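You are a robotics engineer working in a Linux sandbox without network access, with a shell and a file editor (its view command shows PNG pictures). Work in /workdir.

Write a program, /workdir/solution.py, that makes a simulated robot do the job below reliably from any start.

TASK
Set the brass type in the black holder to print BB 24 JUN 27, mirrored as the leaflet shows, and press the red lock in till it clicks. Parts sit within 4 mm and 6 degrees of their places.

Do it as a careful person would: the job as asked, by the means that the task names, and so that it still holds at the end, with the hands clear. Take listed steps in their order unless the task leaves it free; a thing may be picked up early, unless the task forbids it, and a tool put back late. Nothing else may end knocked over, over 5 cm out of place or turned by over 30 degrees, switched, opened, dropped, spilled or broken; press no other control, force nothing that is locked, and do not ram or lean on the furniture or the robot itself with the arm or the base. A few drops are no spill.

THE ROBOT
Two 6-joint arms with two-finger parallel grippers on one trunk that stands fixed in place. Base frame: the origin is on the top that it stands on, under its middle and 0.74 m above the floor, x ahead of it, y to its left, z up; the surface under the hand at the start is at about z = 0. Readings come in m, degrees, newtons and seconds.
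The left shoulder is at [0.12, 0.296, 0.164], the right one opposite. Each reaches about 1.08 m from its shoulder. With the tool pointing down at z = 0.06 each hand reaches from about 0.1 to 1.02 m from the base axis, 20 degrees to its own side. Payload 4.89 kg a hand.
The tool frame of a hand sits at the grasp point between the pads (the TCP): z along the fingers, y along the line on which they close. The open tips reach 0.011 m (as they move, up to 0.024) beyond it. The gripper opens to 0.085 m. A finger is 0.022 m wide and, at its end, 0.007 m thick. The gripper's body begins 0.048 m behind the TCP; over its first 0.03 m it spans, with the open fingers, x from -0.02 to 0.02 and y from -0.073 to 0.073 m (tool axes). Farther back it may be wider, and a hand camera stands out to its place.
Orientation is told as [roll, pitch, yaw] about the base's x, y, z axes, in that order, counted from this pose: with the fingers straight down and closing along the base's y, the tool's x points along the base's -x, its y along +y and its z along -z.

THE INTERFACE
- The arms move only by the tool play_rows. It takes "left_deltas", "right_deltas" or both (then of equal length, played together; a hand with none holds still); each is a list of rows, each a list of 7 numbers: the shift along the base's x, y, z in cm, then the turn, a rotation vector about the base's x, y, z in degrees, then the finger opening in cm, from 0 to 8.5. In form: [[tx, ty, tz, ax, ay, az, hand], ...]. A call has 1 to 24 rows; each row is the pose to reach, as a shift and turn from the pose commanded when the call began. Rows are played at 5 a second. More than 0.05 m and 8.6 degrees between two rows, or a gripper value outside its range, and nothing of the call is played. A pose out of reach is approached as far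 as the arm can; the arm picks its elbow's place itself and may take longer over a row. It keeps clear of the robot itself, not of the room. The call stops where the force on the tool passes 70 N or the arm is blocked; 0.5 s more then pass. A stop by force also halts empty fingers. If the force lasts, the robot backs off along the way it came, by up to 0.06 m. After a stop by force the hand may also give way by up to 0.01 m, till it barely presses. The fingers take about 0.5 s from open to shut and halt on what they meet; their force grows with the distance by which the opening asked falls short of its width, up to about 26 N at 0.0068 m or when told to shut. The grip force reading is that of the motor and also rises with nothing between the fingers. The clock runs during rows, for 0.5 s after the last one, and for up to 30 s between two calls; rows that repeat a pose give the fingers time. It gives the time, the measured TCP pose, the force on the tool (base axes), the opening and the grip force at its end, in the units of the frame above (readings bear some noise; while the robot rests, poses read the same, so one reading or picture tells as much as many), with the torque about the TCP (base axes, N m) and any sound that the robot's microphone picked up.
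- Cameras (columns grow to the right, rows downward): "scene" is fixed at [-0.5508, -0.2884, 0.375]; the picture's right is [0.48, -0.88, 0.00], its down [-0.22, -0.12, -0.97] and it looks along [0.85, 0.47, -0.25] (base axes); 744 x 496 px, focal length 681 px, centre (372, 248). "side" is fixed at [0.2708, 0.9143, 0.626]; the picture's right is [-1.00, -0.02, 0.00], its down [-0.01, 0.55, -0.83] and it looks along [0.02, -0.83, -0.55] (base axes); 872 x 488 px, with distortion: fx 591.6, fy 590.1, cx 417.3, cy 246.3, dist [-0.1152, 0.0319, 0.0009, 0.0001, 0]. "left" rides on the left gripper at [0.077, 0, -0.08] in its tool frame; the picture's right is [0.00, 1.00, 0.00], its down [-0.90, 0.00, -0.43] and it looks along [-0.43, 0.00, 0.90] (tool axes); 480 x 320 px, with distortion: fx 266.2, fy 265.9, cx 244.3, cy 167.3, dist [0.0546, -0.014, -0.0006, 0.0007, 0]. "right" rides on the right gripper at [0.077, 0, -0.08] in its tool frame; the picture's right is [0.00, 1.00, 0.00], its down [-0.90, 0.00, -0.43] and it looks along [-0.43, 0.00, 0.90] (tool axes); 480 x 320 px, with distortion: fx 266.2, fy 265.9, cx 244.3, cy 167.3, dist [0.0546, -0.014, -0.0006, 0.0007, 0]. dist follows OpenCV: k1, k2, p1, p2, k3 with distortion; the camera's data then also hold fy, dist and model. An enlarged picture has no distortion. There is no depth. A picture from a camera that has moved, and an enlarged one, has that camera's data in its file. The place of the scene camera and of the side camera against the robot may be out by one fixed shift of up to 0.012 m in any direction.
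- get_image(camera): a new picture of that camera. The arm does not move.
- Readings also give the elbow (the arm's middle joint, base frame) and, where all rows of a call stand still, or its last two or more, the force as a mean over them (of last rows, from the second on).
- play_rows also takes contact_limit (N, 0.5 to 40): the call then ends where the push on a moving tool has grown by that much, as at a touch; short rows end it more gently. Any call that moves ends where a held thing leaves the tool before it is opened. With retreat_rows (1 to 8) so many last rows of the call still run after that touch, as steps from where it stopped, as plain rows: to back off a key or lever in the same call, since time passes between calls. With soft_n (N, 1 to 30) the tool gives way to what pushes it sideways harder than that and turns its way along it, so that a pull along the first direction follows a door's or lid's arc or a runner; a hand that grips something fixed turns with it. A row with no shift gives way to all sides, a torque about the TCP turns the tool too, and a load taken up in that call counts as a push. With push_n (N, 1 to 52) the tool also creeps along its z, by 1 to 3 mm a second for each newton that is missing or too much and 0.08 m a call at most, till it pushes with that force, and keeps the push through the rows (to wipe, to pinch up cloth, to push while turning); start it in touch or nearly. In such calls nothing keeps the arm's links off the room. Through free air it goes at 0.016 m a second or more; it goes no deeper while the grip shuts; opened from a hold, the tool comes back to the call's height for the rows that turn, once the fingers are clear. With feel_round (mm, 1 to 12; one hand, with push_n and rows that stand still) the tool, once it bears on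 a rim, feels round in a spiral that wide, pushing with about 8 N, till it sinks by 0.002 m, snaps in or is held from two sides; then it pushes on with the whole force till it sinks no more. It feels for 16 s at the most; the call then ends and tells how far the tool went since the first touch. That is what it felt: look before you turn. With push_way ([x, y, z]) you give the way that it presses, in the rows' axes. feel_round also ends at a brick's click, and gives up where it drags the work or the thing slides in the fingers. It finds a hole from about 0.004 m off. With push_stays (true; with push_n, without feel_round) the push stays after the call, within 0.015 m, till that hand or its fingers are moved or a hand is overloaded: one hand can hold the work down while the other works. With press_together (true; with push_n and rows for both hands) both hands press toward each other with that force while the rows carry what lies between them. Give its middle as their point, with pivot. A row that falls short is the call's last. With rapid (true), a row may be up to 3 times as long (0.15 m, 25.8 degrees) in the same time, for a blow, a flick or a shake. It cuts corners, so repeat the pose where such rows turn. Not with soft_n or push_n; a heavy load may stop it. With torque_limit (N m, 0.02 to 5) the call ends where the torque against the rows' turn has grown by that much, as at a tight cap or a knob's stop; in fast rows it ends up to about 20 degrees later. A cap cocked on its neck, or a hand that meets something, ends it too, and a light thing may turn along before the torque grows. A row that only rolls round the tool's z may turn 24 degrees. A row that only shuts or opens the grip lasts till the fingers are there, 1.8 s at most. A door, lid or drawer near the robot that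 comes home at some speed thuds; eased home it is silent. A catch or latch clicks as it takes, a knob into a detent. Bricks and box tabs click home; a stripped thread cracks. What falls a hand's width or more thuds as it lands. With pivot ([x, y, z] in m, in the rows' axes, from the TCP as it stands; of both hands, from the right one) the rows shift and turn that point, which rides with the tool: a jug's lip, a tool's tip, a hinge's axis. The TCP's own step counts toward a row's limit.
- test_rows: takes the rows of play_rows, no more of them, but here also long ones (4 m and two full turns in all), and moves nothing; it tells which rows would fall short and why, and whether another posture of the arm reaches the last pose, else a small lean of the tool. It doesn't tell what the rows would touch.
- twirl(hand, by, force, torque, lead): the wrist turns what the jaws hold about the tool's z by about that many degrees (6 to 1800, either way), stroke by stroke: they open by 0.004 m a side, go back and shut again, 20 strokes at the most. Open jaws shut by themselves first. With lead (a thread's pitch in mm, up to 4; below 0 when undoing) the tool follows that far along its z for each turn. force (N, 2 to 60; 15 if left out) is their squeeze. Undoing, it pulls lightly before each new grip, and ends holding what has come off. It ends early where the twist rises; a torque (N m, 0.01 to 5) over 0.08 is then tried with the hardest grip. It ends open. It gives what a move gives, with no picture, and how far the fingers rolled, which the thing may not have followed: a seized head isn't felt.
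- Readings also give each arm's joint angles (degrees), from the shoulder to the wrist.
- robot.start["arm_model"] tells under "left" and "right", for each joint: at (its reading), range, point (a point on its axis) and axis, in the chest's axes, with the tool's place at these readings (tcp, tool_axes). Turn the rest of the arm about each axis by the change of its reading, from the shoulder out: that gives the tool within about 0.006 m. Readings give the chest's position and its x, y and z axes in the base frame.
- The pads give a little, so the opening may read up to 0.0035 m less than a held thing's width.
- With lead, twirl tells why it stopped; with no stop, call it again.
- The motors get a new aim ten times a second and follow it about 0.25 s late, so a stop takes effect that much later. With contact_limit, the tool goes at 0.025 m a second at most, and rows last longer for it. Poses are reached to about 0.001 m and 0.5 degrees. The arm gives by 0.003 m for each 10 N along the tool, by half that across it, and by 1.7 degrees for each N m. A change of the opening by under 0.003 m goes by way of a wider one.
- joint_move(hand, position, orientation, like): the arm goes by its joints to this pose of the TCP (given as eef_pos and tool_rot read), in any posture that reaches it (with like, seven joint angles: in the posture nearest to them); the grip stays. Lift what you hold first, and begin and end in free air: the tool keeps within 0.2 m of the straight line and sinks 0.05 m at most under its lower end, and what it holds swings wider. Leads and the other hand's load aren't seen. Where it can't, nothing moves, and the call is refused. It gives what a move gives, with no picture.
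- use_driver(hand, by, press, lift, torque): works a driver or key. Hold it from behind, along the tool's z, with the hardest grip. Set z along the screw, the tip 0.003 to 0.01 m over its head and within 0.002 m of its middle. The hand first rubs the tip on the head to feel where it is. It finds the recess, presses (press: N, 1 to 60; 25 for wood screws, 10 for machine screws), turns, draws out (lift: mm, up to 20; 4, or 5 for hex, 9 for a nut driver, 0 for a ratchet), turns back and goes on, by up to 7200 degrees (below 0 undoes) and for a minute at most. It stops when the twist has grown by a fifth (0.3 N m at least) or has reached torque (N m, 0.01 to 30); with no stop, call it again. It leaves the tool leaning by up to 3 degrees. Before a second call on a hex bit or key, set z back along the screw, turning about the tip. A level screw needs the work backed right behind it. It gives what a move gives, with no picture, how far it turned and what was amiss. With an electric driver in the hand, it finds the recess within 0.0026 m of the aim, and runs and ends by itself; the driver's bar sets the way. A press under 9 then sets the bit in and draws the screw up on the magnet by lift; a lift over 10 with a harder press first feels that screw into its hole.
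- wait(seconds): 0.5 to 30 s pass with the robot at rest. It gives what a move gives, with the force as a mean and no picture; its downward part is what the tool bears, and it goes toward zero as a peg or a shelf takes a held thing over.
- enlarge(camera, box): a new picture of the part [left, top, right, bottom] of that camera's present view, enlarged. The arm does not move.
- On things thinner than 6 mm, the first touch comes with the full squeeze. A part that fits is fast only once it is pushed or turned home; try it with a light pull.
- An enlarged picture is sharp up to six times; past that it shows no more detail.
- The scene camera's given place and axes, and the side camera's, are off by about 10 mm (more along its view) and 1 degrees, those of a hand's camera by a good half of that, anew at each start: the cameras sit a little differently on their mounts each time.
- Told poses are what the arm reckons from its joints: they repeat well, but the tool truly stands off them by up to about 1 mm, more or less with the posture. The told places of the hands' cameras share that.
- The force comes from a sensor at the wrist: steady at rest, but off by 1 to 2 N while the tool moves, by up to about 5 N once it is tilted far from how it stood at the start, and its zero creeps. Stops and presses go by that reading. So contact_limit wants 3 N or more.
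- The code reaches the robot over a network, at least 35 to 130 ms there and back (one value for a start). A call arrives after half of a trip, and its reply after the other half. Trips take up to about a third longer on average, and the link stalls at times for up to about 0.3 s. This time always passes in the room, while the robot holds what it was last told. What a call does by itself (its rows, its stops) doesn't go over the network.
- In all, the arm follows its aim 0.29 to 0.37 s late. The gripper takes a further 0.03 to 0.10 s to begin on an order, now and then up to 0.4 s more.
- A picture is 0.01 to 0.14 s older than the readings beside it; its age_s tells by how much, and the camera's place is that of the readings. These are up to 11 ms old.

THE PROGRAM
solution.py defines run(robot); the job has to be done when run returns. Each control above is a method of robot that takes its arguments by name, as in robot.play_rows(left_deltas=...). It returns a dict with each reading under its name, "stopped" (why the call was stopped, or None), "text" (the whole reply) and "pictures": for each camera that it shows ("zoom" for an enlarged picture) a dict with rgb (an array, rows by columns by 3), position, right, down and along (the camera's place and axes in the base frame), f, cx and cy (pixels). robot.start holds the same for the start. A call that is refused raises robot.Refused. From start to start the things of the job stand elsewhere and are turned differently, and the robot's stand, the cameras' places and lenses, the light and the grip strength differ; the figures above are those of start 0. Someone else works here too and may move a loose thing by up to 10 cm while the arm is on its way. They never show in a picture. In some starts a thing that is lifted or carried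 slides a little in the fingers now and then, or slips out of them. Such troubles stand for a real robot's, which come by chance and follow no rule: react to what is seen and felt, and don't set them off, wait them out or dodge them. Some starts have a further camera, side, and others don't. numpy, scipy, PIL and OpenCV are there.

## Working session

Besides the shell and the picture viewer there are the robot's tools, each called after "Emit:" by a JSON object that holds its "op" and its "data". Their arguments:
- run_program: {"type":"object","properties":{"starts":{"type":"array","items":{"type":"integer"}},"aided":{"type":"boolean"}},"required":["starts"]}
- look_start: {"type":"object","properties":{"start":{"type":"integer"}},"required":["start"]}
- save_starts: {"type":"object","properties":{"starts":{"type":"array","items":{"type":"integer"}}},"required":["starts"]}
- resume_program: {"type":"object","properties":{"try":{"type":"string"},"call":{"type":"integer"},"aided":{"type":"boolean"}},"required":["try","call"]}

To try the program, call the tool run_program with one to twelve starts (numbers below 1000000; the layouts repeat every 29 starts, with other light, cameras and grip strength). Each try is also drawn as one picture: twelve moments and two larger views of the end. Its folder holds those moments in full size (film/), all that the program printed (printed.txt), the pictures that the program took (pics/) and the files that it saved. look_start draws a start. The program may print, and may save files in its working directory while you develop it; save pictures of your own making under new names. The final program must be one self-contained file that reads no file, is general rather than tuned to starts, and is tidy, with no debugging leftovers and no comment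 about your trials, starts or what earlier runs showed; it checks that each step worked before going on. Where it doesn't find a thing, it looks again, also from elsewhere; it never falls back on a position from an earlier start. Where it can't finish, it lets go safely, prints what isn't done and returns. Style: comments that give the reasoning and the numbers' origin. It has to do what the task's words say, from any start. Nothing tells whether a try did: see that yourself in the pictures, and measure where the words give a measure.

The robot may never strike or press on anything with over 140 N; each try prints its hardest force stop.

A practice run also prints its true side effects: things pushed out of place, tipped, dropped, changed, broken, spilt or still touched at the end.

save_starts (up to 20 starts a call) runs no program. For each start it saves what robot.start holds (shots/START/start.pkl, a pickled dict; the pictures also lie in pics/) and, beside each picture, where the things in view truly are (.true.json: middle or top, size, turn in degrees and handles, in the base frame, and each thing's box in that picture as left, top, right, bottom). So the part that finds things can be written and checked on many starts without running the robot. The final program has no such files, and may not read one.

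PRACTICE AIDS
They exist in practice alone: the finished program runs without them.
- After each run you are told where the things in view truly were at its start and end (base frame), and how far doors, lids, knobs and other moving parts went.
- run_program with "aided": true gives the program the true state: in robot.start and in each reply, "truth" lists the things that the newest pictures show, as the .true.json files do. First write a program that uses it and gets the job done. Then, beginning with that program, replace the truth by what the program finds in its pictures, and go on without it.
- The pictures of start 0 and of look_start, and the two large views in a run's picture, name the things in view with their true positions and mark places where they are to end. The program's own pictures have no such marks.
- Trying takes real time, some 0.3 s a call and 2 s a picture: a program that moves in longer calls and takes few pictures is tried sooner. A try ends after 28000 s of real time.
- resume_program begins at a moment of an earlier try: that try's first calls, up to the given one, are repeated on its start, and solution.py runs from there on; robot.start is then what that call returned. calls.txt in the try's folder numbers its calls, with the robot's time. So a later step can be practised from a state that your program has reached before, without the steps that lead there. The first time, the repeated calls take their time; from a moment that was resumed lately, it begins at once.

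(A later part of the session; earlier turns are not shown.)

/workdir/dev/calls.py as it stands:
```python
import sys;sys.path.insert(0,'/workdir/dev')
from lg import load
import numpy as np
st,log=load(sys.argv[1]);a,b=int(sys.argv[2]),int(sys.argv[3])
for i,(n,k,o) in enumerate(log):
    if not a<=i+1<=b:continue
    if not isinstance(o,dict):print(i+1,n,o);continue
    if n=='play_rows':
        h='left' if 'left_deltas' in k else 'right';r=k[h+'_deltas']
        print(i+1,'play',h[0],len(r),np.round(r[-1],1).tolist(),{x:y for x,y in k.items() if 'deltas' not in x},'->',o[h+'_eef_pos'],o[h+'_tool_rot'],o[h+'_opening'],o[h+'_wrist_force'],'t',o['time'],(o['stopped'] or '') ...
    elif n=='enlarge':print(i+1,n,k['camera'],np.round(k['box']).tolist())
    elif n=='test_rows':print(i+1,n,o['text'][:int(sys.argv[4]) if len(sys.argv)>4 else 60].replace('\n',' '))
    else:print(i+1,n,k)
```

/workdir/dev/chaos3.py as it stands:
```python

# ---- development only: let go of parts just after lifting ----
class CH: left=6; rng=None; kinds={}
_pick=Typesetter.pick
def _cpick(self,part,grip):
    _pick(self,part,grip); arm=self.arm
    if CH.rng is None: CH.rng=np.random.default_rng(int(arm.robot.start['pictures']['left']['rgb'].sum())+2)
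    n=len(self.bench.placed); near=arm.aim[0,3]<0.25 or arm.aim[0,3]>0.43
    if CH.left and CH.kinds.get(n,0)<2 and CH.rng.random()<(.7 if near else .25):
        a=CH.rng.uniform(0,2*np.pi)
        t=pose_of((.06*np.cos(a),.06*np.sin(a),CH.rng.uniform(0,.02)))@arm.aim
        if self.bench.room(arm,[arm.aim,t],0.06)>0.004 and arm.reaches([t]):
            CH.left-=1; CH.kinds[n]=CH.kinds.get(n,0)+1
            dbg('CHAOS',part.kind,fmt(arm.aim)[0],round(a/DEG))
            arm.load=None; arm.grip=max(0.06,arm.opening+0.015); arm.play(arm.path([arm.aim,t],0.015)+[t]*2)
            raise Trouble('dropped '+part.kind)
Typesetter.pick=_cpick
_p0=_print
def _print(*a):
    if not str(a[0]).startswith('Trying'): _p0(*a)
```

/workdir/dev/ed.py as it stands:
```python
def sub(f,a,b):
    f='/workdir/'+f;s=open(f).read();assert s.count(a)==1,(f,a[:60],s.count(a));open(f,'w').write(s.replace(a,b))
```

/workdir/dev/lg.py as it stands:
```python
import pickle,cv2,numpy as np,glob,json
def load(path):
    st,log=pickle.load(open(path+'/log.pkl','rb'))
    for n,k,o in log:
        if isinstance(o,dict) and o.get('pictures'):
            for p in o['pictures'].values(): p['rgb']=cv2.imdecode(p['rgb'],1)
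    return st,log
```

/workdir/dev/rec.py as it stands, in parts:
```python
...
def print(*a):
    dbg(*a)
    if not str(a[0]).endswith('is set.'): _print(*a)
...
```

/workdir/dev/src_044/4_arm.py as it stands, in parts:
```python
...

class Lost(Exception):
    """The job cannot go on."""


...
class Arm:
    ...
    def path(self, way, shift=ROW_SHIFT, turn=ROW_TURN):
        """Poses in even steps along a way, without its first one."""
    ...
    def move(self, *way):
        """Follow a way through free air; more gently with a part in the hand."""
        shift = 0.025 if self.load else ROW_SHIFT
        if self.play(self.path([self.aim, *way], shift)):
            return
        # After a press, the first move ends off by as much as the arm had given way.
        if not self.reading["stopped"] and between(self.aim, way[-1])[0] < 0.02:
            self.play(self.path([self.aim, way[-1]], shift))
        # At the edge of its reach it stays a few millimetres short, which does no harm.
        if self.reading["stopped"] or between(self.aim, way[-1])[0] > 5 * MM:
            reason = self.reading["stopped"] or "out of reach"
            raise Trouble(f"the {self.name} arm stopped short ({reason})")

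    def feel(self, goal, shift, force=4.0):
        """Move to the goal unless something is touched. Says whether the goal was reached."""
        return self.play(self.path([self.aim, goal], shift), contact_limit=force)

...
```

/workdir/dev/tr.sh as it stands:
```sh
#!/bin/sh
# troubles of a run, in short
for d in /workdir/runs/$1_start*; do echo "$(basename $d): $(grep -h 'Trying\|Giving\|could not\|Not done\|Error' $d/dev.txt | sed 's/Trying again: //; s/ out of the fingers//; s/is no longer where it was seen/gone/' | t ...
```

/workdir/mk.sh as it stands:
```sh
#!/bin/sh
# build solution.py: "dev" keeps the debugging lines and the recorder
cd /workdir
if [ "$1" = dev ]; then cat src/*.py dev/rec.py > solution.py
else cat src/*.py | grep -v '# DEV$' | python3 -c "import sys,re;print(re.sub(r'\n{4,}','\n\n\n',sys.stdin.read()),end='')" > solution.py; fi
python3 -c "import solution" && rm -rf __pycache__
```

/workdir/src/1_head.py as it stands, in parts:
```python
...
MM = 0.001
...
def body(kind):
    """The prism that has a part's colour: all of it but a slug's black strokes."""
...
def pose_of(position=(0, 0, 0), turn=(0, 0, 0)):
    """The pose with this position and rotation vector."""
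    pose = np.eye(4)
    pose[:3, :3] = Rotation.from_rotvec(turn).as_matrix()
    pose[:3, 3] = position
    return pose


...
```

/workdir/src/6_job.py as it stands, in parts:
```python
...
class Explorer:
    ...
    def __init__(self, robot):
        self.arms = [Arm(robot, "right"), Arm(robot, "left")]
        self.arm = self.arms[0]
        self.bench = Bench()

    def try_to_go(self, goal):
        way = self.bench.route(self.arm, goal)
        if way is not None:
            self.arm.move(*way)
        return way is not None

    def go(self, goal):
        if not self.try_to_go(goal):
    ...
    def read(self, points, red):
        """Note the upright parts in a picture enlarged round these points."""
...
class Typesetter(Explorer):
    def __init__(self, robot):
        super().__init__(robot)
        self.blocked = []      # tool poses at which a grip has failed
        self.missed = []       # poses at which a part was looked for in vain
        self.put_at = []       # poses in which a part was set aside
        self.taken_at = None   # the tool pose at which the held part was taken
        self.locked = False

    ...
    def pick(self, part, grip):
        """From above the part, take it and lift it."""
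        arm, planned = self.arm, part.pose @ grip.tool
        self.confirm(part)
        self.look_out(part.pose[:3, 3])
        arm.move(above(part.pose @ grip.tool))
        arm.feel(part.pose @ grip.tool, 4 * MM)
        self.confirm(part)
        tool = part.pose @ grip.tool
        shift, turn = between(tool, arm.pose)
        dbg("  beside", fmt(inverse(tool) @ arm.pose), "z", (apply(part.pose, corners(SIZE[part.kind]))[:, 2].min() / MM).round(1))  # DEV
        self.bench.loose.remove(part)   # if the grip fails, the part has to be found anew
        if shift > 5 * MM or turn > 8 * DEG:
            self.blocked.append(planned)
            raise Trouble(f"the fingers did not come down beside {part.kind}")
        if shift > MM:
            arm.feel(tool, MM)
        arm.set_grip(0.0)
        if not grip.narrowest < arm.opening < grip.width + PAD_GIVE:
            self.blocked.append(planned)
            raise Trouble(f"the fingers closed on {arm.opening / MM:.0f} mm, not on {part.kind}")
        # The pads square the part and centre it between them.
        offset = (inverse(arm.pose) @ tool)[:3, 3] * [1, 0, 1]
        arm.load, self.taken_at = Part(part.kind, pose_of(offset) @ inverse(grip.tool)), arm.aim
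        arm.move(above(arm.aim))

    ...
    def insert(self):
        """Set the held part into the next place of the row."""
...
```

```bash
cd /workdir; dev/tr.sh 046; grep " at 4" runs/046_start86/dev.txt | tail -1; ./mk.sh dev; cat dev/chaos3.py >> solution.py
```

```text
046_start79: [123] dropped 2. [262] dropped 2. [312] 2 slipped. [415] BB slipped. [484] BB gone. [629] dropped BB. [806] dropped lock. [883] dropped lock. 
046_start86: [181] 2 slipped. [239] 2 slipped. [277] 2 slipped. [359] dropped 2. [499] dropped JUN. [678] BB slipped. [758] dropped BB. [886] BB gone. [948] dropped lock. 
046_start87: [122] dropped 2. [216] JUN slipped. [246] dropped JUN. [291] JUN slipped. [343] JUN gone. [426] 4 slipped. [510] 4 slipped. [540] dropped 4. [571] dropped 2. [681] 2 gone. [770] dropped BB. [833] BB slipped. 
046_start88: [126] dropped 2. [162] 2 gone. [305] dropped JUN. [391] 4 gone. [420] dropped 4. [583] dropped 2. [812] dropped BB. [937] BB gone. 
046_start89: [292] dropped 4. [439] dropped BB. [553] dropped lock. [634] dropped lock. 
046_start90: [147] dropped JUN. [266] dropped 4. [382] 2 gone. [407] 2 slipped. [449] 2 gone. [509] 2 gone. [567] 2 slipped. [601] dropped 2. [770] BB slipped. [827] the fingers closed on 32 mm, not on BB. [883] the fingers closed on 32 mm, not on BB. [938] the fingers closed on 32 mm, not on BB. [1056] BB slipped. [1090] dropped BB. [1231] dropped lock. 
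[1021]   at 4 ([0.0, 0.08, 0.11], [0.09, 0.12, -0.13]) 1251.7
```

Emit:
{"op": "run_program", "data": {"starts": [61,91,92,93,94,95]}}

```text
start 61: the program ran to its end; ended at 720 s after 718 calls; force stops 0; side effects: none; picture: runs/047_start61/film.png
truly, at the start (base frame, m): figure seven type slug middle [0.442, 0.348, 0.013], turned -152.0 degrees; figure two type slug middle [0.435, 0.135, 0.013], turned -97.0 degrees; june type slug middle [0.443, 0.054, 0.013], turned 53.0 degrees; figure four type slug middle [0.191, 0.287, 0.018], turned 148.0 degrees; figure two type slug middle [0.196, 0.041, 0.013], turned -179.0 degrees; best before type slug middle [0.099, -0.2, 0.013], turned 47.0 degrees; type lock middle [0.144, 0.001, 0.017], turned -174.0 degrees; figure three type slug middle [0.297, 0.347, 0.018], turned -114.0 degrees; figure tray middle [0.264, 0.36, 0.006], turned -112.0 degrees; leaflet middle [0.607, 0.2, 0.133], turned -95.0 degrees; january type slug middle [0.36, -0.215, 0.018], turned -87.0 degrees; july type slug middle [0.29, -0.125, 0.018], turned -88.0 degrees; word tray middle [0.325, -0.17, 0.006], turned -90.0 degrees
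truly, at the end (base frame, m): figure seven type slug middle [0.325, 0.173, 0.029], turned -90.0 degrees; figure two type slug middle [0.325, 0.156, 0.029], turned -90.0 degrees; june type slug middle [0.325, 0.126, 0.029], turned -90.0 degrees; figure four type slug middle [0.325, 0.096, 0.029], turned -90.0 degrees; figure two type slug middle [0.325, 0.079, 0.029], turned -89.0 degrees; best before type slug middle [0.325, 0.056, 0.029], turned -90.0 degrees; type lock middle [0.325, 0.029, 0.033], turned 90.0 degrees; figure five type slug middle [0.257, 0.433, 0.018], turned -110.0 degrees; figure three type slug middle [0.297, 0.347, 0.018], turned -114.0 degrees; figure tray middle [0.264, 0.36, 0.006], turned -112.0 degrees
The holder prints BB 24 JUN 27 and the lock has clicked.
calls 718 cpu 47.3 time 720.0

start 91: the program ran to its end; ended at 896 s after 875 calls; force stops 0; side effects: none; picture: runs/047_start91/film.png
truly, at the start (base frame, m): figure seven type slug middle [0.338, 0.103, 0.013], turned -142.0 degrees; figure two type slug middle [0.385, 0.206, 0.018], turned -54.0 degrees; june type slug middle [0.187, -0.069, 0.013], turned -83.0 degrees; figure four type slug middle [0.397, 0.06, 0.013], turned 131.0 degrees; figure two type slug middle [0.083, -0.044, 0.013], turned -96.0 degrees; best before type slug middle [0.094, -0.174, 0.013], turned -117.0 degrees; type lock middle [0.137, -0.027, 0.017], turned 22.0 degrees; figure three type slug middle [0.364, 0.253, 0.018], turned -93.0 degrees; leaflet middle [0.555, -0.109, 0.133], turned -97.0 degrees; figure tray middle [0.329, 0.254, 0.006], turned -91.0 degrees; figure five type slug middle [0.296, 0.32, 0.018], turned -89.0 degrees; january type slug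 middle [0.36, -0.365, 0.018], turned -87.0 degrees; word tray middle [0.325, -0.32, 0.006], turned -90.0 degrees
truly, at the end (base frame, m): figure seven type slug middle [0.325, 0.023, 0.029], turned -90.0 degrees; figure two type slug middle [0.325, 0.006, 0.029], turned -90.0 degrees; june type slug middle [0.325, -0.024, 0.029], turned -90.0 degrees; figure four type slug middle [0.325, -0.054, 0.029], turned -90.0 degrees; figure two type slug middle [0.325, -0.07, 0.029], turned -90.0 degrees; best before type slug middle [0.325, -0.094, 0.029], turned -90.0 degrees; type lock middle [0.325, -0.121, 0.033], turned -90.0 degrees; january type slug middle [0.36, -0.365, 0.018], turned -87.0 degrees; figure five type slug middle [0.296, 0.32, 0.018], turned -89.0 degrees; word tray middle [0.325, -0.32, 0.006], turned -90.0 degrees
The holder prints BB 24 JUN 27 and the lock has clicked.
calls 875 cpu 60.2 time 896.0

start 92: the program ran to its end; ended at 439 s after 433 calls; force stops 0; side effects: none; picture: runs/047_start92/film.png
truly, at the start (base frame, m): figure seven type slug middle [0.149, -0.048, 0.013], turned -86.0 degrees; figure two type slug middle [0.209, 0.01, 0.013], turned -175.0 degrees; june type slug middle [0.165, -0.182, 0.013], turned 135.0 degrees; figure four type slug middle [0.437, 0.077, 0.013], turned 153.0 degrees; figure two type slug middle [0.434, -0.029, 0.013], turned 80.0 degrees; best before type slug middle [0.445, -0.175, 0.013], turned 133.0 degrees; type lock middle [0.14, 0.072, 0.017], turned 63.0 degrees; leaflet middle [0.602, 0.068, 0.133], turned -97.0 degrees; figure three type slug middle [0.36, 0.32, 0.018], turned -92.0 degrees; figure tray middle [0.325, 0.32, 0.006], turned -90.0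 degrees; january type slug middle [0.36, -0.265, 0.018], turned -87.0 degrees
truly, at the end (base frame, m): figure seven type slug middle [0.325, 0.123, 0.029], turned -90.0 degrees; figure two type slug middle [0.325, 0.029, 0.029], turned -90.0 degrees; june type slug middle [0.325, 0.076, 0.029], turned -89.0 degrees; figure four type slug middle [0.325, 0.046, 0.029], turned -89.0 degrees; figure two type slug middle [0.325, 0.106, 0.029], turned -89.0 degrees; best before type slug middle [0.325, 0.006, 0.029], turned -90.0 degrees; type lock middle [0.325, -0.021, 0.033], turned -90.0 degrees; figure three type slug middle [0.36, 0.32, 0.018], turned -92.0 degrees; figure tray middle [0.325, 0.32, 0.006], turned -90.0 degrees
The holder prints BB 24 JUN 27 and the lock has clicked.
calls 433 cpu 27.6 time 438.7

start 93: the program ran to its end; ended at 351 s after 337 calls; force stops 0; side effects: none; picture: runs/047_start93/film.png
truly, at the start (base frame, m): figure seven type slug middle [0.539, 0.083, 0.013], turned -114.0 degrees; figure two type slug middle [0.369, 0.097, 0.018], turned -86.0 degrees; june type slug middle [0.083, -0.142, 0.013], turned -26.0 degrees; figure four type slug middle [0.209, -0.136, 0.013], turned -154.0 degrees; figure two type slug middle [0.191, 0.085, 0.013], turned 142.0 degrees; best before type slug middle [0.186, 0.032, 0.013], turned -177.0 degrees; type lock middle [0.258, -0.128, 0.017], turned -110.0 degrees; leaflet middle [0.594, -0.221, 0.133], turned -82.0 degrees; figure three type slug middle [0.36, 0.17, 0.018], turned -92.0 degrees; january type slug middle [0.36, -0.415, 0.018], turned -87.0 degrees; figure tray middle [0.325, 0.17, 0.006], turned -90.0 degrees; word tray middle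 [0.325, -0.37, 0.006], turned -90.0 degrees; july type slug middle [0.29, -0.325, 0.018], turned -88.0 degrees; figure five type slug middle [0.29, 0.235, 0.018], turned -88.0 degrees
truly, at the end (base frame, m): figure seven type slug middle [0.325, -0.027, 0.029], turned -90.0 degrees; figure two type slug middle [0.325, -0.044, 0.029], turned -90.0 degrees; june type slug middle [0.325, -0.074, 0.029], turned -90.0 degrees; figure four type slug middle [0.325, -0.104, 0.029], turned -90.0 degrees; figure two type slug middle [0.325, -0.121, 0.029], turned -90.0 degrees; best before type slug middle [0.325, -0.144, 0.029], turned -90.0 degrees; type lock middle [0.325, -0.171, 0.033], turned 90.0 degrees; january type slug middle [0.36, -0.415, 0.018], turned -87.0 degrees; word tray middle [0.325, -0.37, 0.006], turned -90.0 degrees; july type slug middle [0.29, -0.325, 0.018], turned -88.0 degrees
The holder prints BB 24 JUN 27 and the lock has clicked.
calls 337 cpu 22.6 time 351.2

start 94: the program ran to its end; ended at 1174 s after 1020 calls; force stops 0; side effects: none; picture: runs/047_start94/film.png
truly, at the start (base frame, m): figure seven type slug middle [0.22, -0.093, 0.013], turned -74.0 degrees; figure two type slug middle [0.485, 0.383, 0.013], turned -132.0 degrees; june type slug middle [0.107, -0.069, 0.013], turned -72.0 degrees; figure four type slug middle [0.157, -0.026, 0.013], turned -9.0 degrees; figure two type slug middle [0.422, -0.054, 0.013], turned -117.0 degrees; best before type slug middle [0.245, -0.357, 0.013], turned 151.0 degrees; type lock middle [0.422, 0.047, 0.017], turned -132.0 degrees; leaflet middle [0.596, 0.103, 0.133], turned -78.0 degrees; january type slug middle [0.386, -0.329, 0.018],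 turned -67.0 degrees; word tray middle [0.338, -0.299, 0.006], turned -70.0 degrees; figure three type slug middle [0.36, 0.27, 0.018], turned -92.0 degrees; july type slug middle [0.289, -0.269, 0.018], turned -68.0 degrees; figure tray middle [0.325, 0.27, 0.006], turned -90.0 degrees
truly, at the end (base frame, m): figure seven type slug middle [0.325, 0.073, 0.029], turned -90.0 degrees; figure two type slug middle [0.325, -0.02, 0.029], turned -90.0 degrees; june type slug middle [0.325, 0.026, 0.029], turned -90.0 degrees; figure four type slug middle [0.325, -0.004, 0.029], turned -90.0 degrees; figure two type slug middle [0.325, 0.056, 0.029], turned -90.0 degrees; best before type slug middle [0.325, -0.044, 0.029], turned -90.0 degrees; type lock middle [0.325, -0.071, 0.033], turned 90.0 degrees; january type slug middle [0.386, -0.329, 0.018], turned -67.0 degrees; figure five type slug middle [0.29, 0.335, 0.018], turned -88.0 degrees; word tray middle [0.338, -0.299, 0.006], turned -70.0 degrees; figure three type slug middle [0.36, 0.27, 0.018], turned -92.0 degrees
The holder prints BB 24 JUN 27 and the lock has clicked.
calls 1020 cpu 74.2 time 1173.5

start 95: the program ran to its end; ended at 642 s after 821 calls; force stops 0; side effects: none; picture: runs/047_start95/film.png
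truly, at the start (base frame, m): figure seven type slug middle [0.461, 0.352, 0.013], turned -26.0 degrees; figure two type slug middle [0.211, 0.035, 0.013], turned -126.0 degrees; june type slug middle [0.42, 0.085, 0.013], turned -156.0 degrees; figure four type slug middle [0.404, 0.153, 0.013], turned -105.0 degrees; figure two type slug middle [0.137, 0.241, 0.013], turned 128.0 degrees; best before type slug middle [0.17, -0.326, 0.013], turned 73.0 degrees; type lock middle [0.138, -0.122, 0.017], turned -11.0 degrees; leaflet middle [0.607, 0.168, 0.133], turned -96.0 degrees; figure five type slug middle [0.29, 0.435, 0.018], turned -88.0 degrees; figure three type slug middle [0.36, 0.37, 0.018], turned -92.0 degrees; figure tray middle [0.325, 0.37, 0.006], turned -90.0 degrees; july type slug middle [0.29, -0.125, 0.018], turned -88.0 degrees; word tray middle [0.325, -0.17, 0.006], turned -90.0 degrees; january type slug middle [0.36, -0.215, 0.018], turned -87.0 degrees
truly, at the end (base frame, m): figure seven type slug middle [0.325, 0.172, 0.029], turned -90.0 degrees; figure two type slug middle [0.325, 0.156, 0.029], turned -90.0 degrees; june type slug middle [0.325, 0.126, 0.029], turned -90.0 degrees; figure four type slug middle [0.325, 0.096, 0.029], turned -90.0 degrees; figure two type slug middle [0.325, 0.079, 0.029], turned -90.0 degrees; best before type slug middle [0.141, -0.314, 0.013], turned 57.0 degrees; type lock middle [0.138, -0.122, 0.017], turned -11.0 degrees; july type slug middle [0.29, -0.125, 0.018], turned -88.0 degrees; word tray middle [0.325, -0.17, 0.006], turned -90.0 degrees; january type slug middle [0.36, -0.215, 0.018], turned -87.0 degrees; figure three type slug middle [0.36, 0.37, 0.018], turned -92.0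 degrees; figure tray middle [0.325, 0.37, 0.006], turned -90.0 degrees
Giving up: too many steps have failed.
The hand could not withdraw: the right arm stopped short (stopped in row 1 (right hand): the arm was blocked (arm near the robot's body); the commanded pose is now the measured one).
Not done: still to be set are BB, lock.
calls 821 cpu 42.0 time 641.5
```

```bash
cd /workdir; dev/tr.sh 047 300; grep -n "pick BB" runs/047_start95/dev.txt | head; awk '/pick BB/{f=1} f' runs/047_start95/dev.txt | head -30 | cut -c1-220
```

```text
047_start61: [121] dropped 2. [144] dropped 2. [274] 2 slipped. [329] dropped 2. [377] dropped 2. [539] dropped BB. [610] BB slipped. [637] dropped BB. 
047_start91: [139] dropped JUN. [158] JUN gone. [199] 4 slipped. [264] dropped 2. [341] dropped 2. [499] BB slipped. [637] dropped BB. [709] BB slipped. [758] dropped BB. 
047_start92: [101] dropped 7. [118] dropped 7. [177] dropped 2. [233] 4 gone. [280] dropped 2. [306] dropped 2. [383] dropped lock. 
047_start93: [96] dropped 7. [113] dropped 7. [151] dropped 2. [257] dropped BB. 
047_start94: [98] dropped 7. [135] dropped 2. [177] dropped JUN. [209] dropped JUN. [235] JUN slipped. [301] dropped 2. [324] 2 slipped. [376] dropped 2. [426] 2 slipped. [469] the fingers did not come down beside 2. [517] the fingers did not come down beside 2. [558] the fingers did not come down beside 2. [715
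047_start95: [100] dropped 7. [148] dropped 7. [307] dropped JUN. [408] dropped 2. [488] dropped 2. [643] dropped BB. [647] the right arm stopped short (stopped in row 1 (right hand): the arm was blocked (arm near the robot's body); the commanded pose is now the measured one). [650] the right arm stopped short (
191:[633] pick BB right 1 0.52 0.028 3
[633] pick BB right 1 0.52 0.028 3
[635]   refind BB 0.91 0.99 ([-0.31, 1.18, -0.05], [0.0, -0.12, 0.06])
[636]   unread []
[639]   refind BB 0.79 1.0 ([-0.1, -0.08, -0.54], [0.01, -0.28, -0.03])
[639]   beside ([0.01, 0.13, -0.58], [-0.03, 0.57, 0.0]) z 0.9
[642] CHAOS BB [173.56, -313.23, 94.99] 164
[643] Trying again: dropped BB.
[644] search ['BB']
[647] Trying again: the right arm stopped short (stopped in row 1 (right hand): the arm was blocked (arm near the robot's body); the commanded pose is now the measured one).
[648] search ['BB']
[650] Trying again: the right arm stopped short (stopped in row 1 (right hand): the arm was blocked (arm near the robot's body); the commanded pose is now the measured one).
[651] search ['BB']
[653] Trying again: the right arm stopped short (stopped in row 1 (right hand): the arm was blocked (arm near the robot's body); the commanded pose is now the measured one).
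[654] search ['BB']
[656] Trying again: the right arm stopped short (stopped in row 1 (right hand): the arm was blocked (arm near the robot's body); the commanded pose is now the measured one).
[657] search ['BB']
[659] Trying again: the right arm stopped short (stopped in row 1 (right hand): the arm was blocked (arm near the robot's body); the commanded pose is now the measured one).
[660] search ['BB']
[662] Trying again: the right arm stopped short (stopped in row 1 (right hand): the arm was blocked (arm near the robot's body); the commanded pose is now the measured one).
[663] search ['BB']
[665] Trying again: the right arm stopped short (stopped in row 1 (right hand): the arm was blocked (arm near the robot's body); the commanded pose is now the measured one).
[666] search ['BB']
[668] Trying again: the right arm stopped short (stopped in row 1 (right hand): the arm was blocked (arm near the robot's body); the commanded pose is now the measured one).
[669] search ['BB']
[671] Trying again: the right arm stopped short (stopped in row 1 (right hand): the arm was blocked (arm near the robot's body); the commanded pose is now the measured one).
[672] search ['BB']
[674] Trying again: the right arm stopped short (stopped in row 1 (right hand): the arm was blocked (arm near the robot's body); the commanded pose is now the measured one).
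[675] search ['BB']
[677] Trying again: the right arm stopped short (stopped in row 1 (right hand): the arm was blocked (arm near the robot's body); the commanded pose is now the measured one).
[678] search ['BB']
```

```bash
cd /workdir/dev; python3 calls.py ../runs/047_start95 630 654 300 | cut -c1-330; python3 - <<'E'
import sys;sys.path.insert(0,'/workdir/dev')
from lg import load
st,log=load('/workdir/runs/047_start95')
for i in (634,638,641,643,644,645,647,648,650,821):
    n,k,o=log[i-1]
    if n=='play_rows':print(i,o['right_joint angles'],o['right_elbow'],o['right_eef_pos'],o['right_tool_rot'])
print(log[646][2]['text'])
print(st['arm_model']['right'])
E
```

```text
630 test_rows right hand would fall short: row 1, 2, 3 (row 1: the arm would meet the robot's body; short by 0.173 m and 19.0 degrees; no clear posture reaches the last pose from here)
631 test_rows right hand would fall short: row 5, 6 (row 5: the arm would meet the robot's body; short by 0.122 m and 0.0 degrees; no clear posture reaches the last pose from here)
632 test_rows right hand would fall short: row 4, 5 (row 4: the arm would meet the robot's body; short by 0.122 m and 0.0 degrees; no clear posture reaches the last pose from here)
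633 test_rows every row is in reach
634 play r 11 [-20.5, 24.7, -26.5, -19.3, 25.9, 71.2, 3.7] {} -> [0.1738, -0.3132, 0.0948] [-0.2, 30.6, 73.0] 0.0372 [0.3, 0.3, -0.3] t 521.7  
635 enlarge right [181.0, 177.0, 299.0, 255.0]
636 enlarge right [82.0, 105.0, 405.0, 320.0]
637 play r 1 [-0.1, -0.0, 0.0, 0.1, -0.0, 0.1, 3.7] {} -> [0.1741, -0.313, 0.0949] [-0.1, 30.4, 73.0] 0.0372 [0.1, 0.0, -0.8] t 523.0  
638 play r 15 [-0.0, -0.0, -5.7, 0.0, -0.0, 0.0, 3.7] {'contact_limit': 4.0} -> [0.1736, -0.3132, 0.0385] [-0.1, 30.4, 73.0] 0.0372 [0.2, 0.1, -0.5] t 526.9  
639 enlarge right [150.0, 169.0, 332.0, 290.0]
640 play r 4 [0.0, 0.0, 0.0, -0.0, -0.0, -0.0, 0.0] {} -> [0.1736, -0.3131, 0.0387] [-0.1, 30.3, 73.0] 0.0281 [0.6, 0.3, 0.1] t 528.9  
641 play r 3 [0.0, 0.0, 5.7, -0.0, 0.0, -0.0, 0.0] {} -> [0.1731, -0.3131, 0.0949] [-0.3, 30.0, 73.0] 0.0281 [0.0, 0.4, -2.6] t 530.3  
642 test_rows every row is in reach
643 play r 7 [-5.8, 1.6, 1.0, 0.0, -0.0, -0.0, 6.0] {} -> [0.1156, -0.2975, 0.1052] [-0.3, 30.0, 73.0] 0.0605 [0.3, 0.1, -0.7] t 532.6  
644 play r 1 [0.0, 0.0, 0.0, 0.0, -0.0, 0.0, 6.0] {} -> [0.1157, -0.2975, 0.1052] [-0.3, 30.0, 73.0] 0.0605 [0.2, -0.1, -0.8] t 533.6  
645 play r 4 [0.0, 0.0, 0.0, 0.0, -0.0, -0.0, 8.5] {} -> [0.1157, -0.2975, 0.1052] [-0.3, 30.1, 73.0] 0.0852 [-0.2, 0.1, -0.9] t 535.4  
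646 test_rows every row is in reach
647 play r 4 [0.0, 0.0, 11.5, 28.9, -8.6, -0.0, 8.5] {} -> [0.1157, -0.2975, 0.1052] [-0.3, 30.1, 73.0] 0.0852 [-0.3, 0.1, -1.0] t 536.2 stopped in row 1 (right hand): the arm was blocked (arm near the robot 
648 play r 1 [0.0, 0.0, 0.0, -0.0, 0.0, -0.0, 8.5] {} -> [0.1157, -0.2975, 0.1052] [-0.3, 30.1, 73.0] 0.0852 [0.1, 0.3, -0.7] t 537.2  
649 test_rows every row is in reach
650 play r 4 [0.0, 0.0, 11.5, 28.9, -8.5, -0.1, 8.5] {} -> [0.1157, -0.2975, 0.1052] [-0.3, 30.0, 73.0] 0.0852 [0.3, 0.3, -0.9] t 538.0 stopped in row 1 (right hand): the arm was blocked (arm near the robot 
651 play r 1 [0.0, 0.0, 0.0, 0.0, -0.0, -0.0, 8.5] {} -> [0.1157, -0.2975, 0.1052] [-0.3, 30.1, 73.0] 0.0852 [0.0, 0.3, -1.0] t 539.0  
652 test_rows every row is in reach
653 play r 4 [0.0, 0.0, 11.5, 28.8, -8.5, -0.1, 8.5] {} -> [0.1157, -0.2975, 0.1052] [-0.3, 30.1, 73.0] 0.0852 [0.3, 0.2, -1.0] t 539.8 stopped in row 1 (right hand): the arm was blocked (arm near the robot 
654 play r 1 [0.0, 0.0, 0.0, -0.0, 0.0, -0.0, 8.5] {} -> [0.1157, -0.2975, 0.1052] [-0.3, 30.1, 73.0] 0.0852 [0.2, 0.3, -1.1] t 540.8  
634 [26.7, -27.3, 0.0, 148.2, 98.8, 111.8, -42.1] [-0.1169, -0.5009, 0.5419] [0.1738, -0.3132, 0.0948] [-0.2, 30.6, 73.0]
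638 [26.5, -17.7, 0.0, 154.2, 114.5, 111.6, -42.3] [-0.059, -0.4711, 0.569] [0.1736, -0.3132, 0.0385] [-0.1, 30.4, 73.0]
641 [26.5, -28.1, 0.0, 148.4, 98.8, 111.5, -42.5] [-0.1221, -0.503, 0.5388] [0.1731, -0.3131, 0.0949] [-0.3, 30.0, 73.0]
643 [37.7, -32.6, 0.0, 147.5, 89.8, 107.1, -31.6] [-0.1259, -0.5541, 0.522] [0.1156, -0.2975, 0.1052] [-0.3, 30.0, 73.0]
644 [37.7, -32.6, 0.0, 147.5, 89.8, 107.1, -31.6] [-0.1259, -0.5541, 0.522] [0.1157, -0.2975, 0.1052] [-0.3, 30.0, 73.0]
645 [37.7, -32.6, 0.0, 147.5, 89.8, 107.1, -31.6] [-0.1251, -0.5542, 0.522] [0.1157, -0.2975, 0.1052] [-0.3, 30.1, 73.0]
647 [37.7, -32.6, 0.0, 147.5, 89.8, 107.1, -31.6] [-0.1251, -0.5542, 0.522] [0.1157, -0.2975, 0.1052] [-0.3, 30.1, 73.0]
648 [37.7, -32.6, 0.0, 147.5, 89.8, 107.1, -31.6] [-0.1251, -0.5542, 0.522] [0.1157, -0.2975, 0.1052] [-0.3, 30.1, 73.0]
650 [37.7, -32.6, 0.0, 147.5, 89.8, 107.1, -31.6] [-0.1251, -0.5542, 0.522] [0.1157, -0.2975, 0.1052] [-0.3, 30.0, 73.0]
821 [37.7, -32.6, 0.0, 147.5, 89.8, 107.1, -31.6] [-0.1251, -0.5542, 0.522] [0.1157, -0.2975, 0.1051] [-0.3, 30.1, 73.0]
time: 536.2
left_eef_pos: [0.3802, 0.56, 0.3602]
left_tool_rot: [0.1, -0.2, -0.2]
left_wrist_force: [0.3, 0.2, 0.2]
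left_ft_torque: [-0.05, 0.03, 0.01]
left_opening: 0.036
left_gripper_force: 0.1
left_joint angles: [-46.2, -23.2, 0.0, 106.3, 83.3, 90.0, -46.4]
left_elbow: [-0.051, 0.294, 0.555]
right_eef_pos: [0.1157, -0.2975, 0.1052]
right_tool_rot: [-0.3, 30.1, 73.0]
right_wrist_force: [-0.3, 0.1, -1.0]
right_ft_torque: [-0.05, -0.03, 0.06]
right_opening: 0.0852
right_gripper_force: 0.0
right_joint angles: [37.7, -32.6, 0.0, 147.5, 89.8, 107.1, -31.6]
right_elbow: [-0.1251, -0.5542, 0.522]
right joints allow a turn about the tool's z of: [80.0, -140.0]
chest position: [-0.0001, 0.0, 0.1641]
chest axes: [[1.0, 0.0, 0.0], [0.0, 1.0, 0.0], [0.0, 0.0, 1.0]]
stops so far: 1
stopped in row 1 (right hand): the arm was blocked (arm near the robot's body); the commanded pose is now the measured one
{'at': [33.12, 12.8, 0.0, 84.93, 97.77, 90.0, 33.15], 'range': [[-170.0, 170.0], [-95.0, 112.0], [0.0, 0.0], [2.0, 164.0], [-66.0, 273.0], [-170.0, 170.0], [-175.0, 175.0]], 'point': [[0.06, -0.42, 0.0], [-0.0154, -0.3044, 0.0], [-0.0154, -0.3044, 0.0], [0.135, -0.3627, 0.4145], [0.4603, -0.1504, 0.3618], [0.3909, -0.0441, 0.3617], [0.4747, 0.0106, 0.2618]], 'axis': [[0.0, 0.0, 1.0], [-0.5465, 0.8375, 0.0], [0.0, 0.0, 0.0], [-0.5465, 0.8375, 0.0], [0.5465, -0.8375, 0.0], [-0.8375, -0.5465, -0.0007], [0.0006, 0.0005, -1.0]], 'slides': [False, False, False, False, False, False, False], 'tcp': [0.4748, 0.0107, 0.1198], 'tool_axes': [[-1.0, 0.0004, -0.0006], [0.0004, 1.0, 0.0005], [0.0006, 0.0005, -1.0]]}
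```

View /workdir/runs/047_start95/film.png

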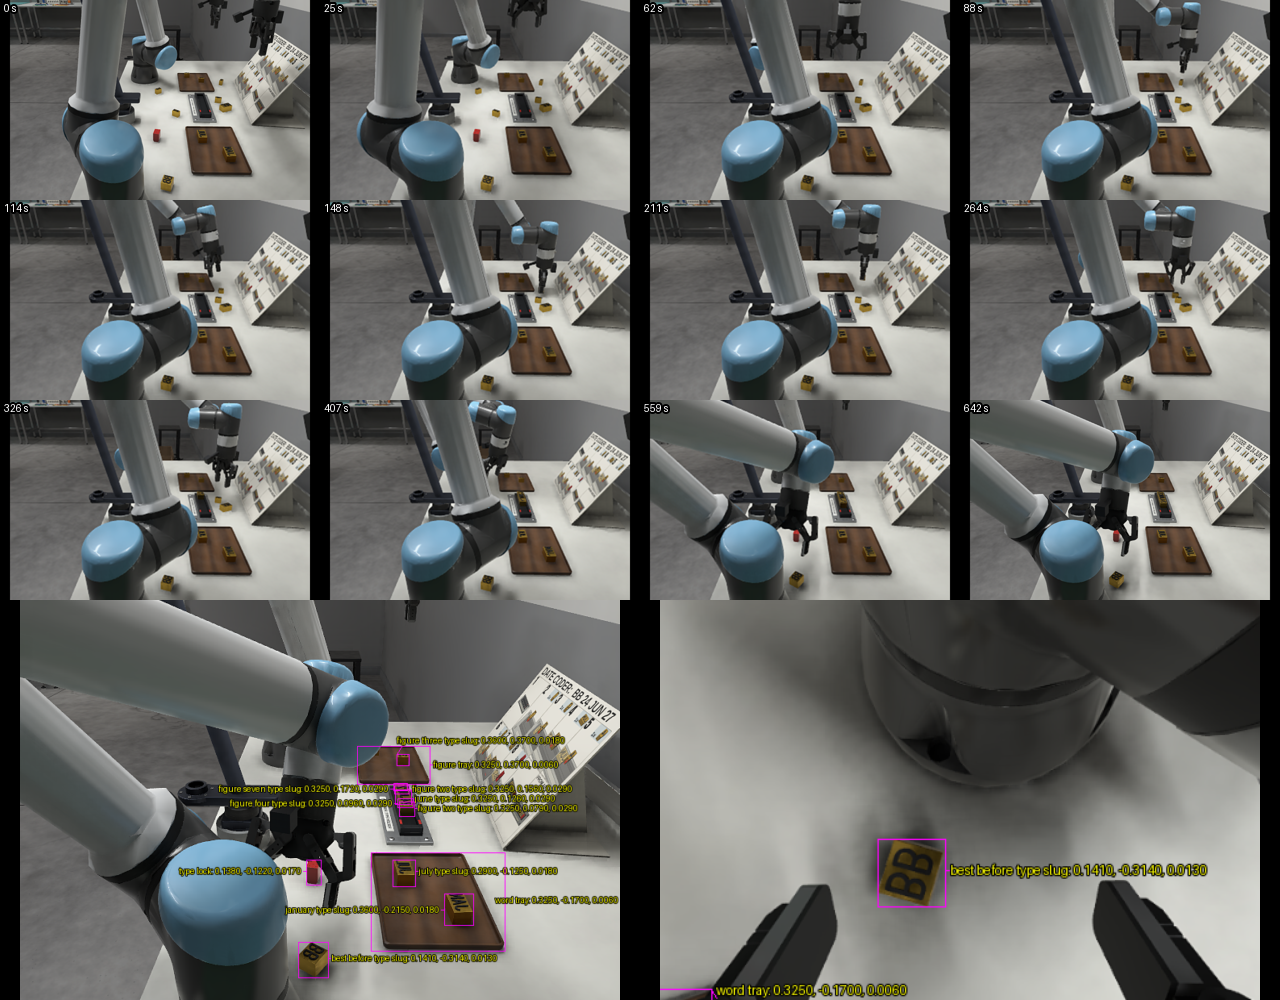

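```bash
cd /workdir; cat > solution.py <<'E'
import numpy as np
def run(robot):
    def go(name,d,g=8.5,back=True):
        rows=[[*(np.array(d)*k/2),0,0,0,g] for k in (1,2)]
        a=robot.wait(seconds=.5)['right_eef_pos']
        r=robot.play_rows(right_deltas=[list(map(float,x)) for x in rows])
        print(name,d,r['right_eef_pos'],(r['stopped'] or '')[:90])
        if back:
            e=(np.array(a)-r['right_eef_pos'])*100
            r=robot.play_rows(right_deltas=[[*map(float,e*k/2),0,0,0,g] for k in (1,2)]);print('  back',r['right_eef_pos'],(r['stopped'] or '')[:90])
    go('up',[0,0,4]);go('-x',[-1,0,0]);go('+y',[0,4,0]);go('diag',[3,3,0]);go('+x',[4,0,0]);go('-y',[3,-3,0])
E
```

```text
(no output)
```

Emit:
{"op": "resume_program", "data": {"try": "047_start95", "call": 648}}

```text
start 95: the program ran to its end; ended at 557 s after 18 calls; force stops 0; side effects: none; picture: runs/048_start95/film.png
truly, at the start (base frame, m): figure seven type slug middle [0.461, 0.352, 0.013], turned -26.0 degrees; figure two type slug middle [0.211, 0.035, 0.013], turned -126.0 degrees; june type slug middle [0.42, 0.085, 0.013], turned -156.0 degrees; figure four type slug middle [0.404, 0.153, 0.013], turned -105.0 degrees; figure two type slug middle [0.137, 0.241, 0.013], turned 128.0 degrees; best before type slug middle [0.17, -0.326, 0.013], turned 73.0 degrees; type lock middle [0.138, -0.122, 0.017], turned -11.0 degrees; leaflet middle [0.607, 0.168, 0.133], turned -96.0 degrees; figure five type slug middle [0.29, 0.435, 0.018], turned -88.0 degrees; figure three type slug middle [0.36, 0.37, 0.018], turned -92.0 degrees; figure tray middle [0.325, 0.37, 0.006], turned -90.0 degrees; july type slug middle [0.29, -0.125, 0.018],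 turned -88.0 degrees; word tray middle [0.325, -0.17, 0.006], turned -90.0 degrees; january type slug middle [0.36, -0.215, 0.018], turned -87.0 degrees
truly, at the end (base frame, m): figure seven type slug middle [0.325, 0.172, 0.029], turned -90.0 degrees; figure two type slug middle [0.325, 0.156, 0.029], turned -90.0 degrees; june type slug middle [0.325, 0.126, 0.029], turned -90.0 degrees; figure four type slug middle [0.325, 0.096, 0.029], turned -90.0 degrees; figure two type slug middle [0.325, 0.079, 0.029], turned -90.0 degrees; best before type slug middle [0.141, -0.314, 0.013], turned 57.0 degrees; type lock middle [0.138, -0.122, 0.017], turned -11.0 degrees; july type slug middle [0.29, -0.125, 0.018], turned -88.0 degrees; word tray middle [0.325, -0.17, 0.006], turned -90.0 degrees; january type slug middle [0.36, -0.215, 0.018], turned -87.0 degrees; figure three type slug middle [0.36, 0.37, 0.018], turned -92.0 degrees; figure tray middle [0.325, 0.37, 0.006], turned -90.0 degrees
up [0, 0, 4] [0.1158, -0.2974, 0.1051] stopped in row 1 (right hand): the arm was blocked (arm near the robot's body); the comman
  back [0.1158, -0.2974, 0.1051] 
-x [-1, 0, 0] [0.1157, -0.2974, 0.105] stopped in row 1 (right hand): the arm was blocked (arm near the robot's body); the comman
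  back [0.1158, -0.2974, 0.105] 
+y [0, 4, 0] [0.1153, -0.2573, 0.1055] 
  back [0.1161, -0.2935, 0.1045] 
diag [3, 3, 0] [0.1464, -0.2636, 0.1048] 
  back [0.1158, -0.2937, 0.1038] 
+x [4, 0, 0] [0.1559, -0.2936, 0.1045] 
  back [0.1163, -0.2934, 0.1036] 
-y [3, -3, 0] [0.1174, -0.2943, 0.1036] 
  back [0.1161, -0.2933, 0.1035]
```

```bash
cd /workdir; grep -l "blocked" runs/*/dev.txt | head; grep -h "stopped short" runs/0[34]*/dev.txt | sed 's/^\[[0-9]*\] //' | sort | uniq -c | cut -c1-220; cat > /tmp/e.py <<'E'
import sys;sys.path.insert(0,'/workdir/dev')
from ed import sub
sub('src/4_arm.py','''class Lost(Exception):''','''class HemmedIn(Trouble):
    """The robot halted an arm next to its own body."""


class Lost(Exception):''')
sub('src/4_arm.py','''        # After a press, the first move''','''        # Next to its body the robot may halt a way that its own test had passed.
        # The free room lies ahead.
        if "near the robot" in (self.reading["stopped"] or ""):
            self.feel(pose_of((0.04, 0, 0)) @ self.aim, 5 * MM)
            raise HemmedIn(f"the {self.name} arm came too near the robot")
        # After a press, the first move''')
sub('src/6_job.py','''        if way is not None:
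            self.arm.move(*way)
        return way is not None
''','''        if way is None:
            return False
        try:
            self.arm.move(*way)
        except HemmedIn:
            return False
        return True
''')
sub('src/6_job.py','''        arm, planned = self.arm, part.pose @ grip.tool
''','''        arm = self.arm
''')
sub('src/6_job.py','''  # DEV
                    arm.move(*way)
                    return grip
''','''  # DEV
                    self.blocked.append(tool)   # till the fingers have closed on the part
                    arm.move(*way)
                    return grip
''')
s=open('/workdir/src/6_job.py').read().replace('            self.blocked.append(planned)\n','');open('/workdir/src/6_job.py','w').write(s)
sub('src/6_job.py','''        # The pads square the part''','''        self.blocked.pop()
        # The pads square the part''')
s=open('/workdir/src/6_job.py').read().replace('self.blocked = []      #','self.failed = []       #').replace('self.blocked','self.failed');open('/workdir/src/6_job.py','w').write(s)
E
python3 /tmp/e.py; grep -n "self.failed" src/6_job.py; awk '/beside 2/{c++} c==1{print} c==2{exit}' runs/047_start94/dev.txt | cut -c1-180 | grep -v " at \|refind [7J]"; dev/tr.sh 047 900 | grep start94
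```

```text
runs/047_start95/dev.txt
      1 The hand could not withdraw: the right arm stopped short (stopped in row 1 (right hand): the arm was blocked (arm near the robot's body); the commanded pose is now the measured one).
     58 Trying again: the right arm stopped short (stopped in row 1 (right hand): the arm was blocked (arm near the robot's body); the commanded pose is now the measured one).
277:        self.failed = []       # tool poses at which a grip has failed
294:                failures = repeats(tool, self.failed)
311:                    self.failed.append(tool)   # till the fingers have closed on the part
347:        self.failed.pop()
[469] Trying again: the fingers did not come down beside 2.
[470] search ['2']
[475]   unread [(False, [426.0, 331.0])]
[501]   fallen 2 7 [0.37, 0.37, 0.37, 0.37, 0.92]
[501]   evidence [0.64, 0.81, 0.05, 0.0, 0.64, 0.81, 0.05, 0.0] 0.81
[501]   fallen 2 ([429.56, 328.8, 8.61], [96.52, -46.56, 96.52]) [ 0.62 -0.78  0.  ]
[505]   holder 0.99 ([0.29, 0.06, 0.07], [-0.02, 0.0, -0.01])
[507]   refind 2 0.94 0.85 ([0.81, 0.04, 0.56], [0.08, 0.04, 0.29])
[509]   refind 4 0.96 0.77 ([0.64, 0.08, 0.25], [0.06, -0.05, -0.16])
[510]   refind 2 score 0.45 7
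[511] pick 2 left 2 0.0 0.028 3
[513]   refind 2 0.91 0.78 ([0.05, -0.29, 0.14], [-0.46, 0.22, 0.04])
[514]   unread []
[517]   refind 2 0.78 0.83 ([0.01, 0.13, 0.0], [-0.02, -0.04, 0.23])
[517]   beside ([0.36, -0.46, -6.59], [-0.67, -0.18, -0.28]) z 0.5
047_start94: [98] dropped 7. [135] dropped 2. [177] dropped JUN. [209] dropped JUN. [235] JUN slipped. [301] dropped 2. [324] 2 slipped. [376] dropped 2. [426] 2 slipped. [469] the fingers did not come down beside 2. [517] the fingers did not come down beside 2. [558] the fingers did not come down beside 2. [715] BB slipped. [811] BB slipped. [852] BB slipped. [895] BB slipped. 
```

```bash
cd /workdir; ./mk.sh dev; cat dev/chaos3.py >> solution.py
```

```text
(no output)
```

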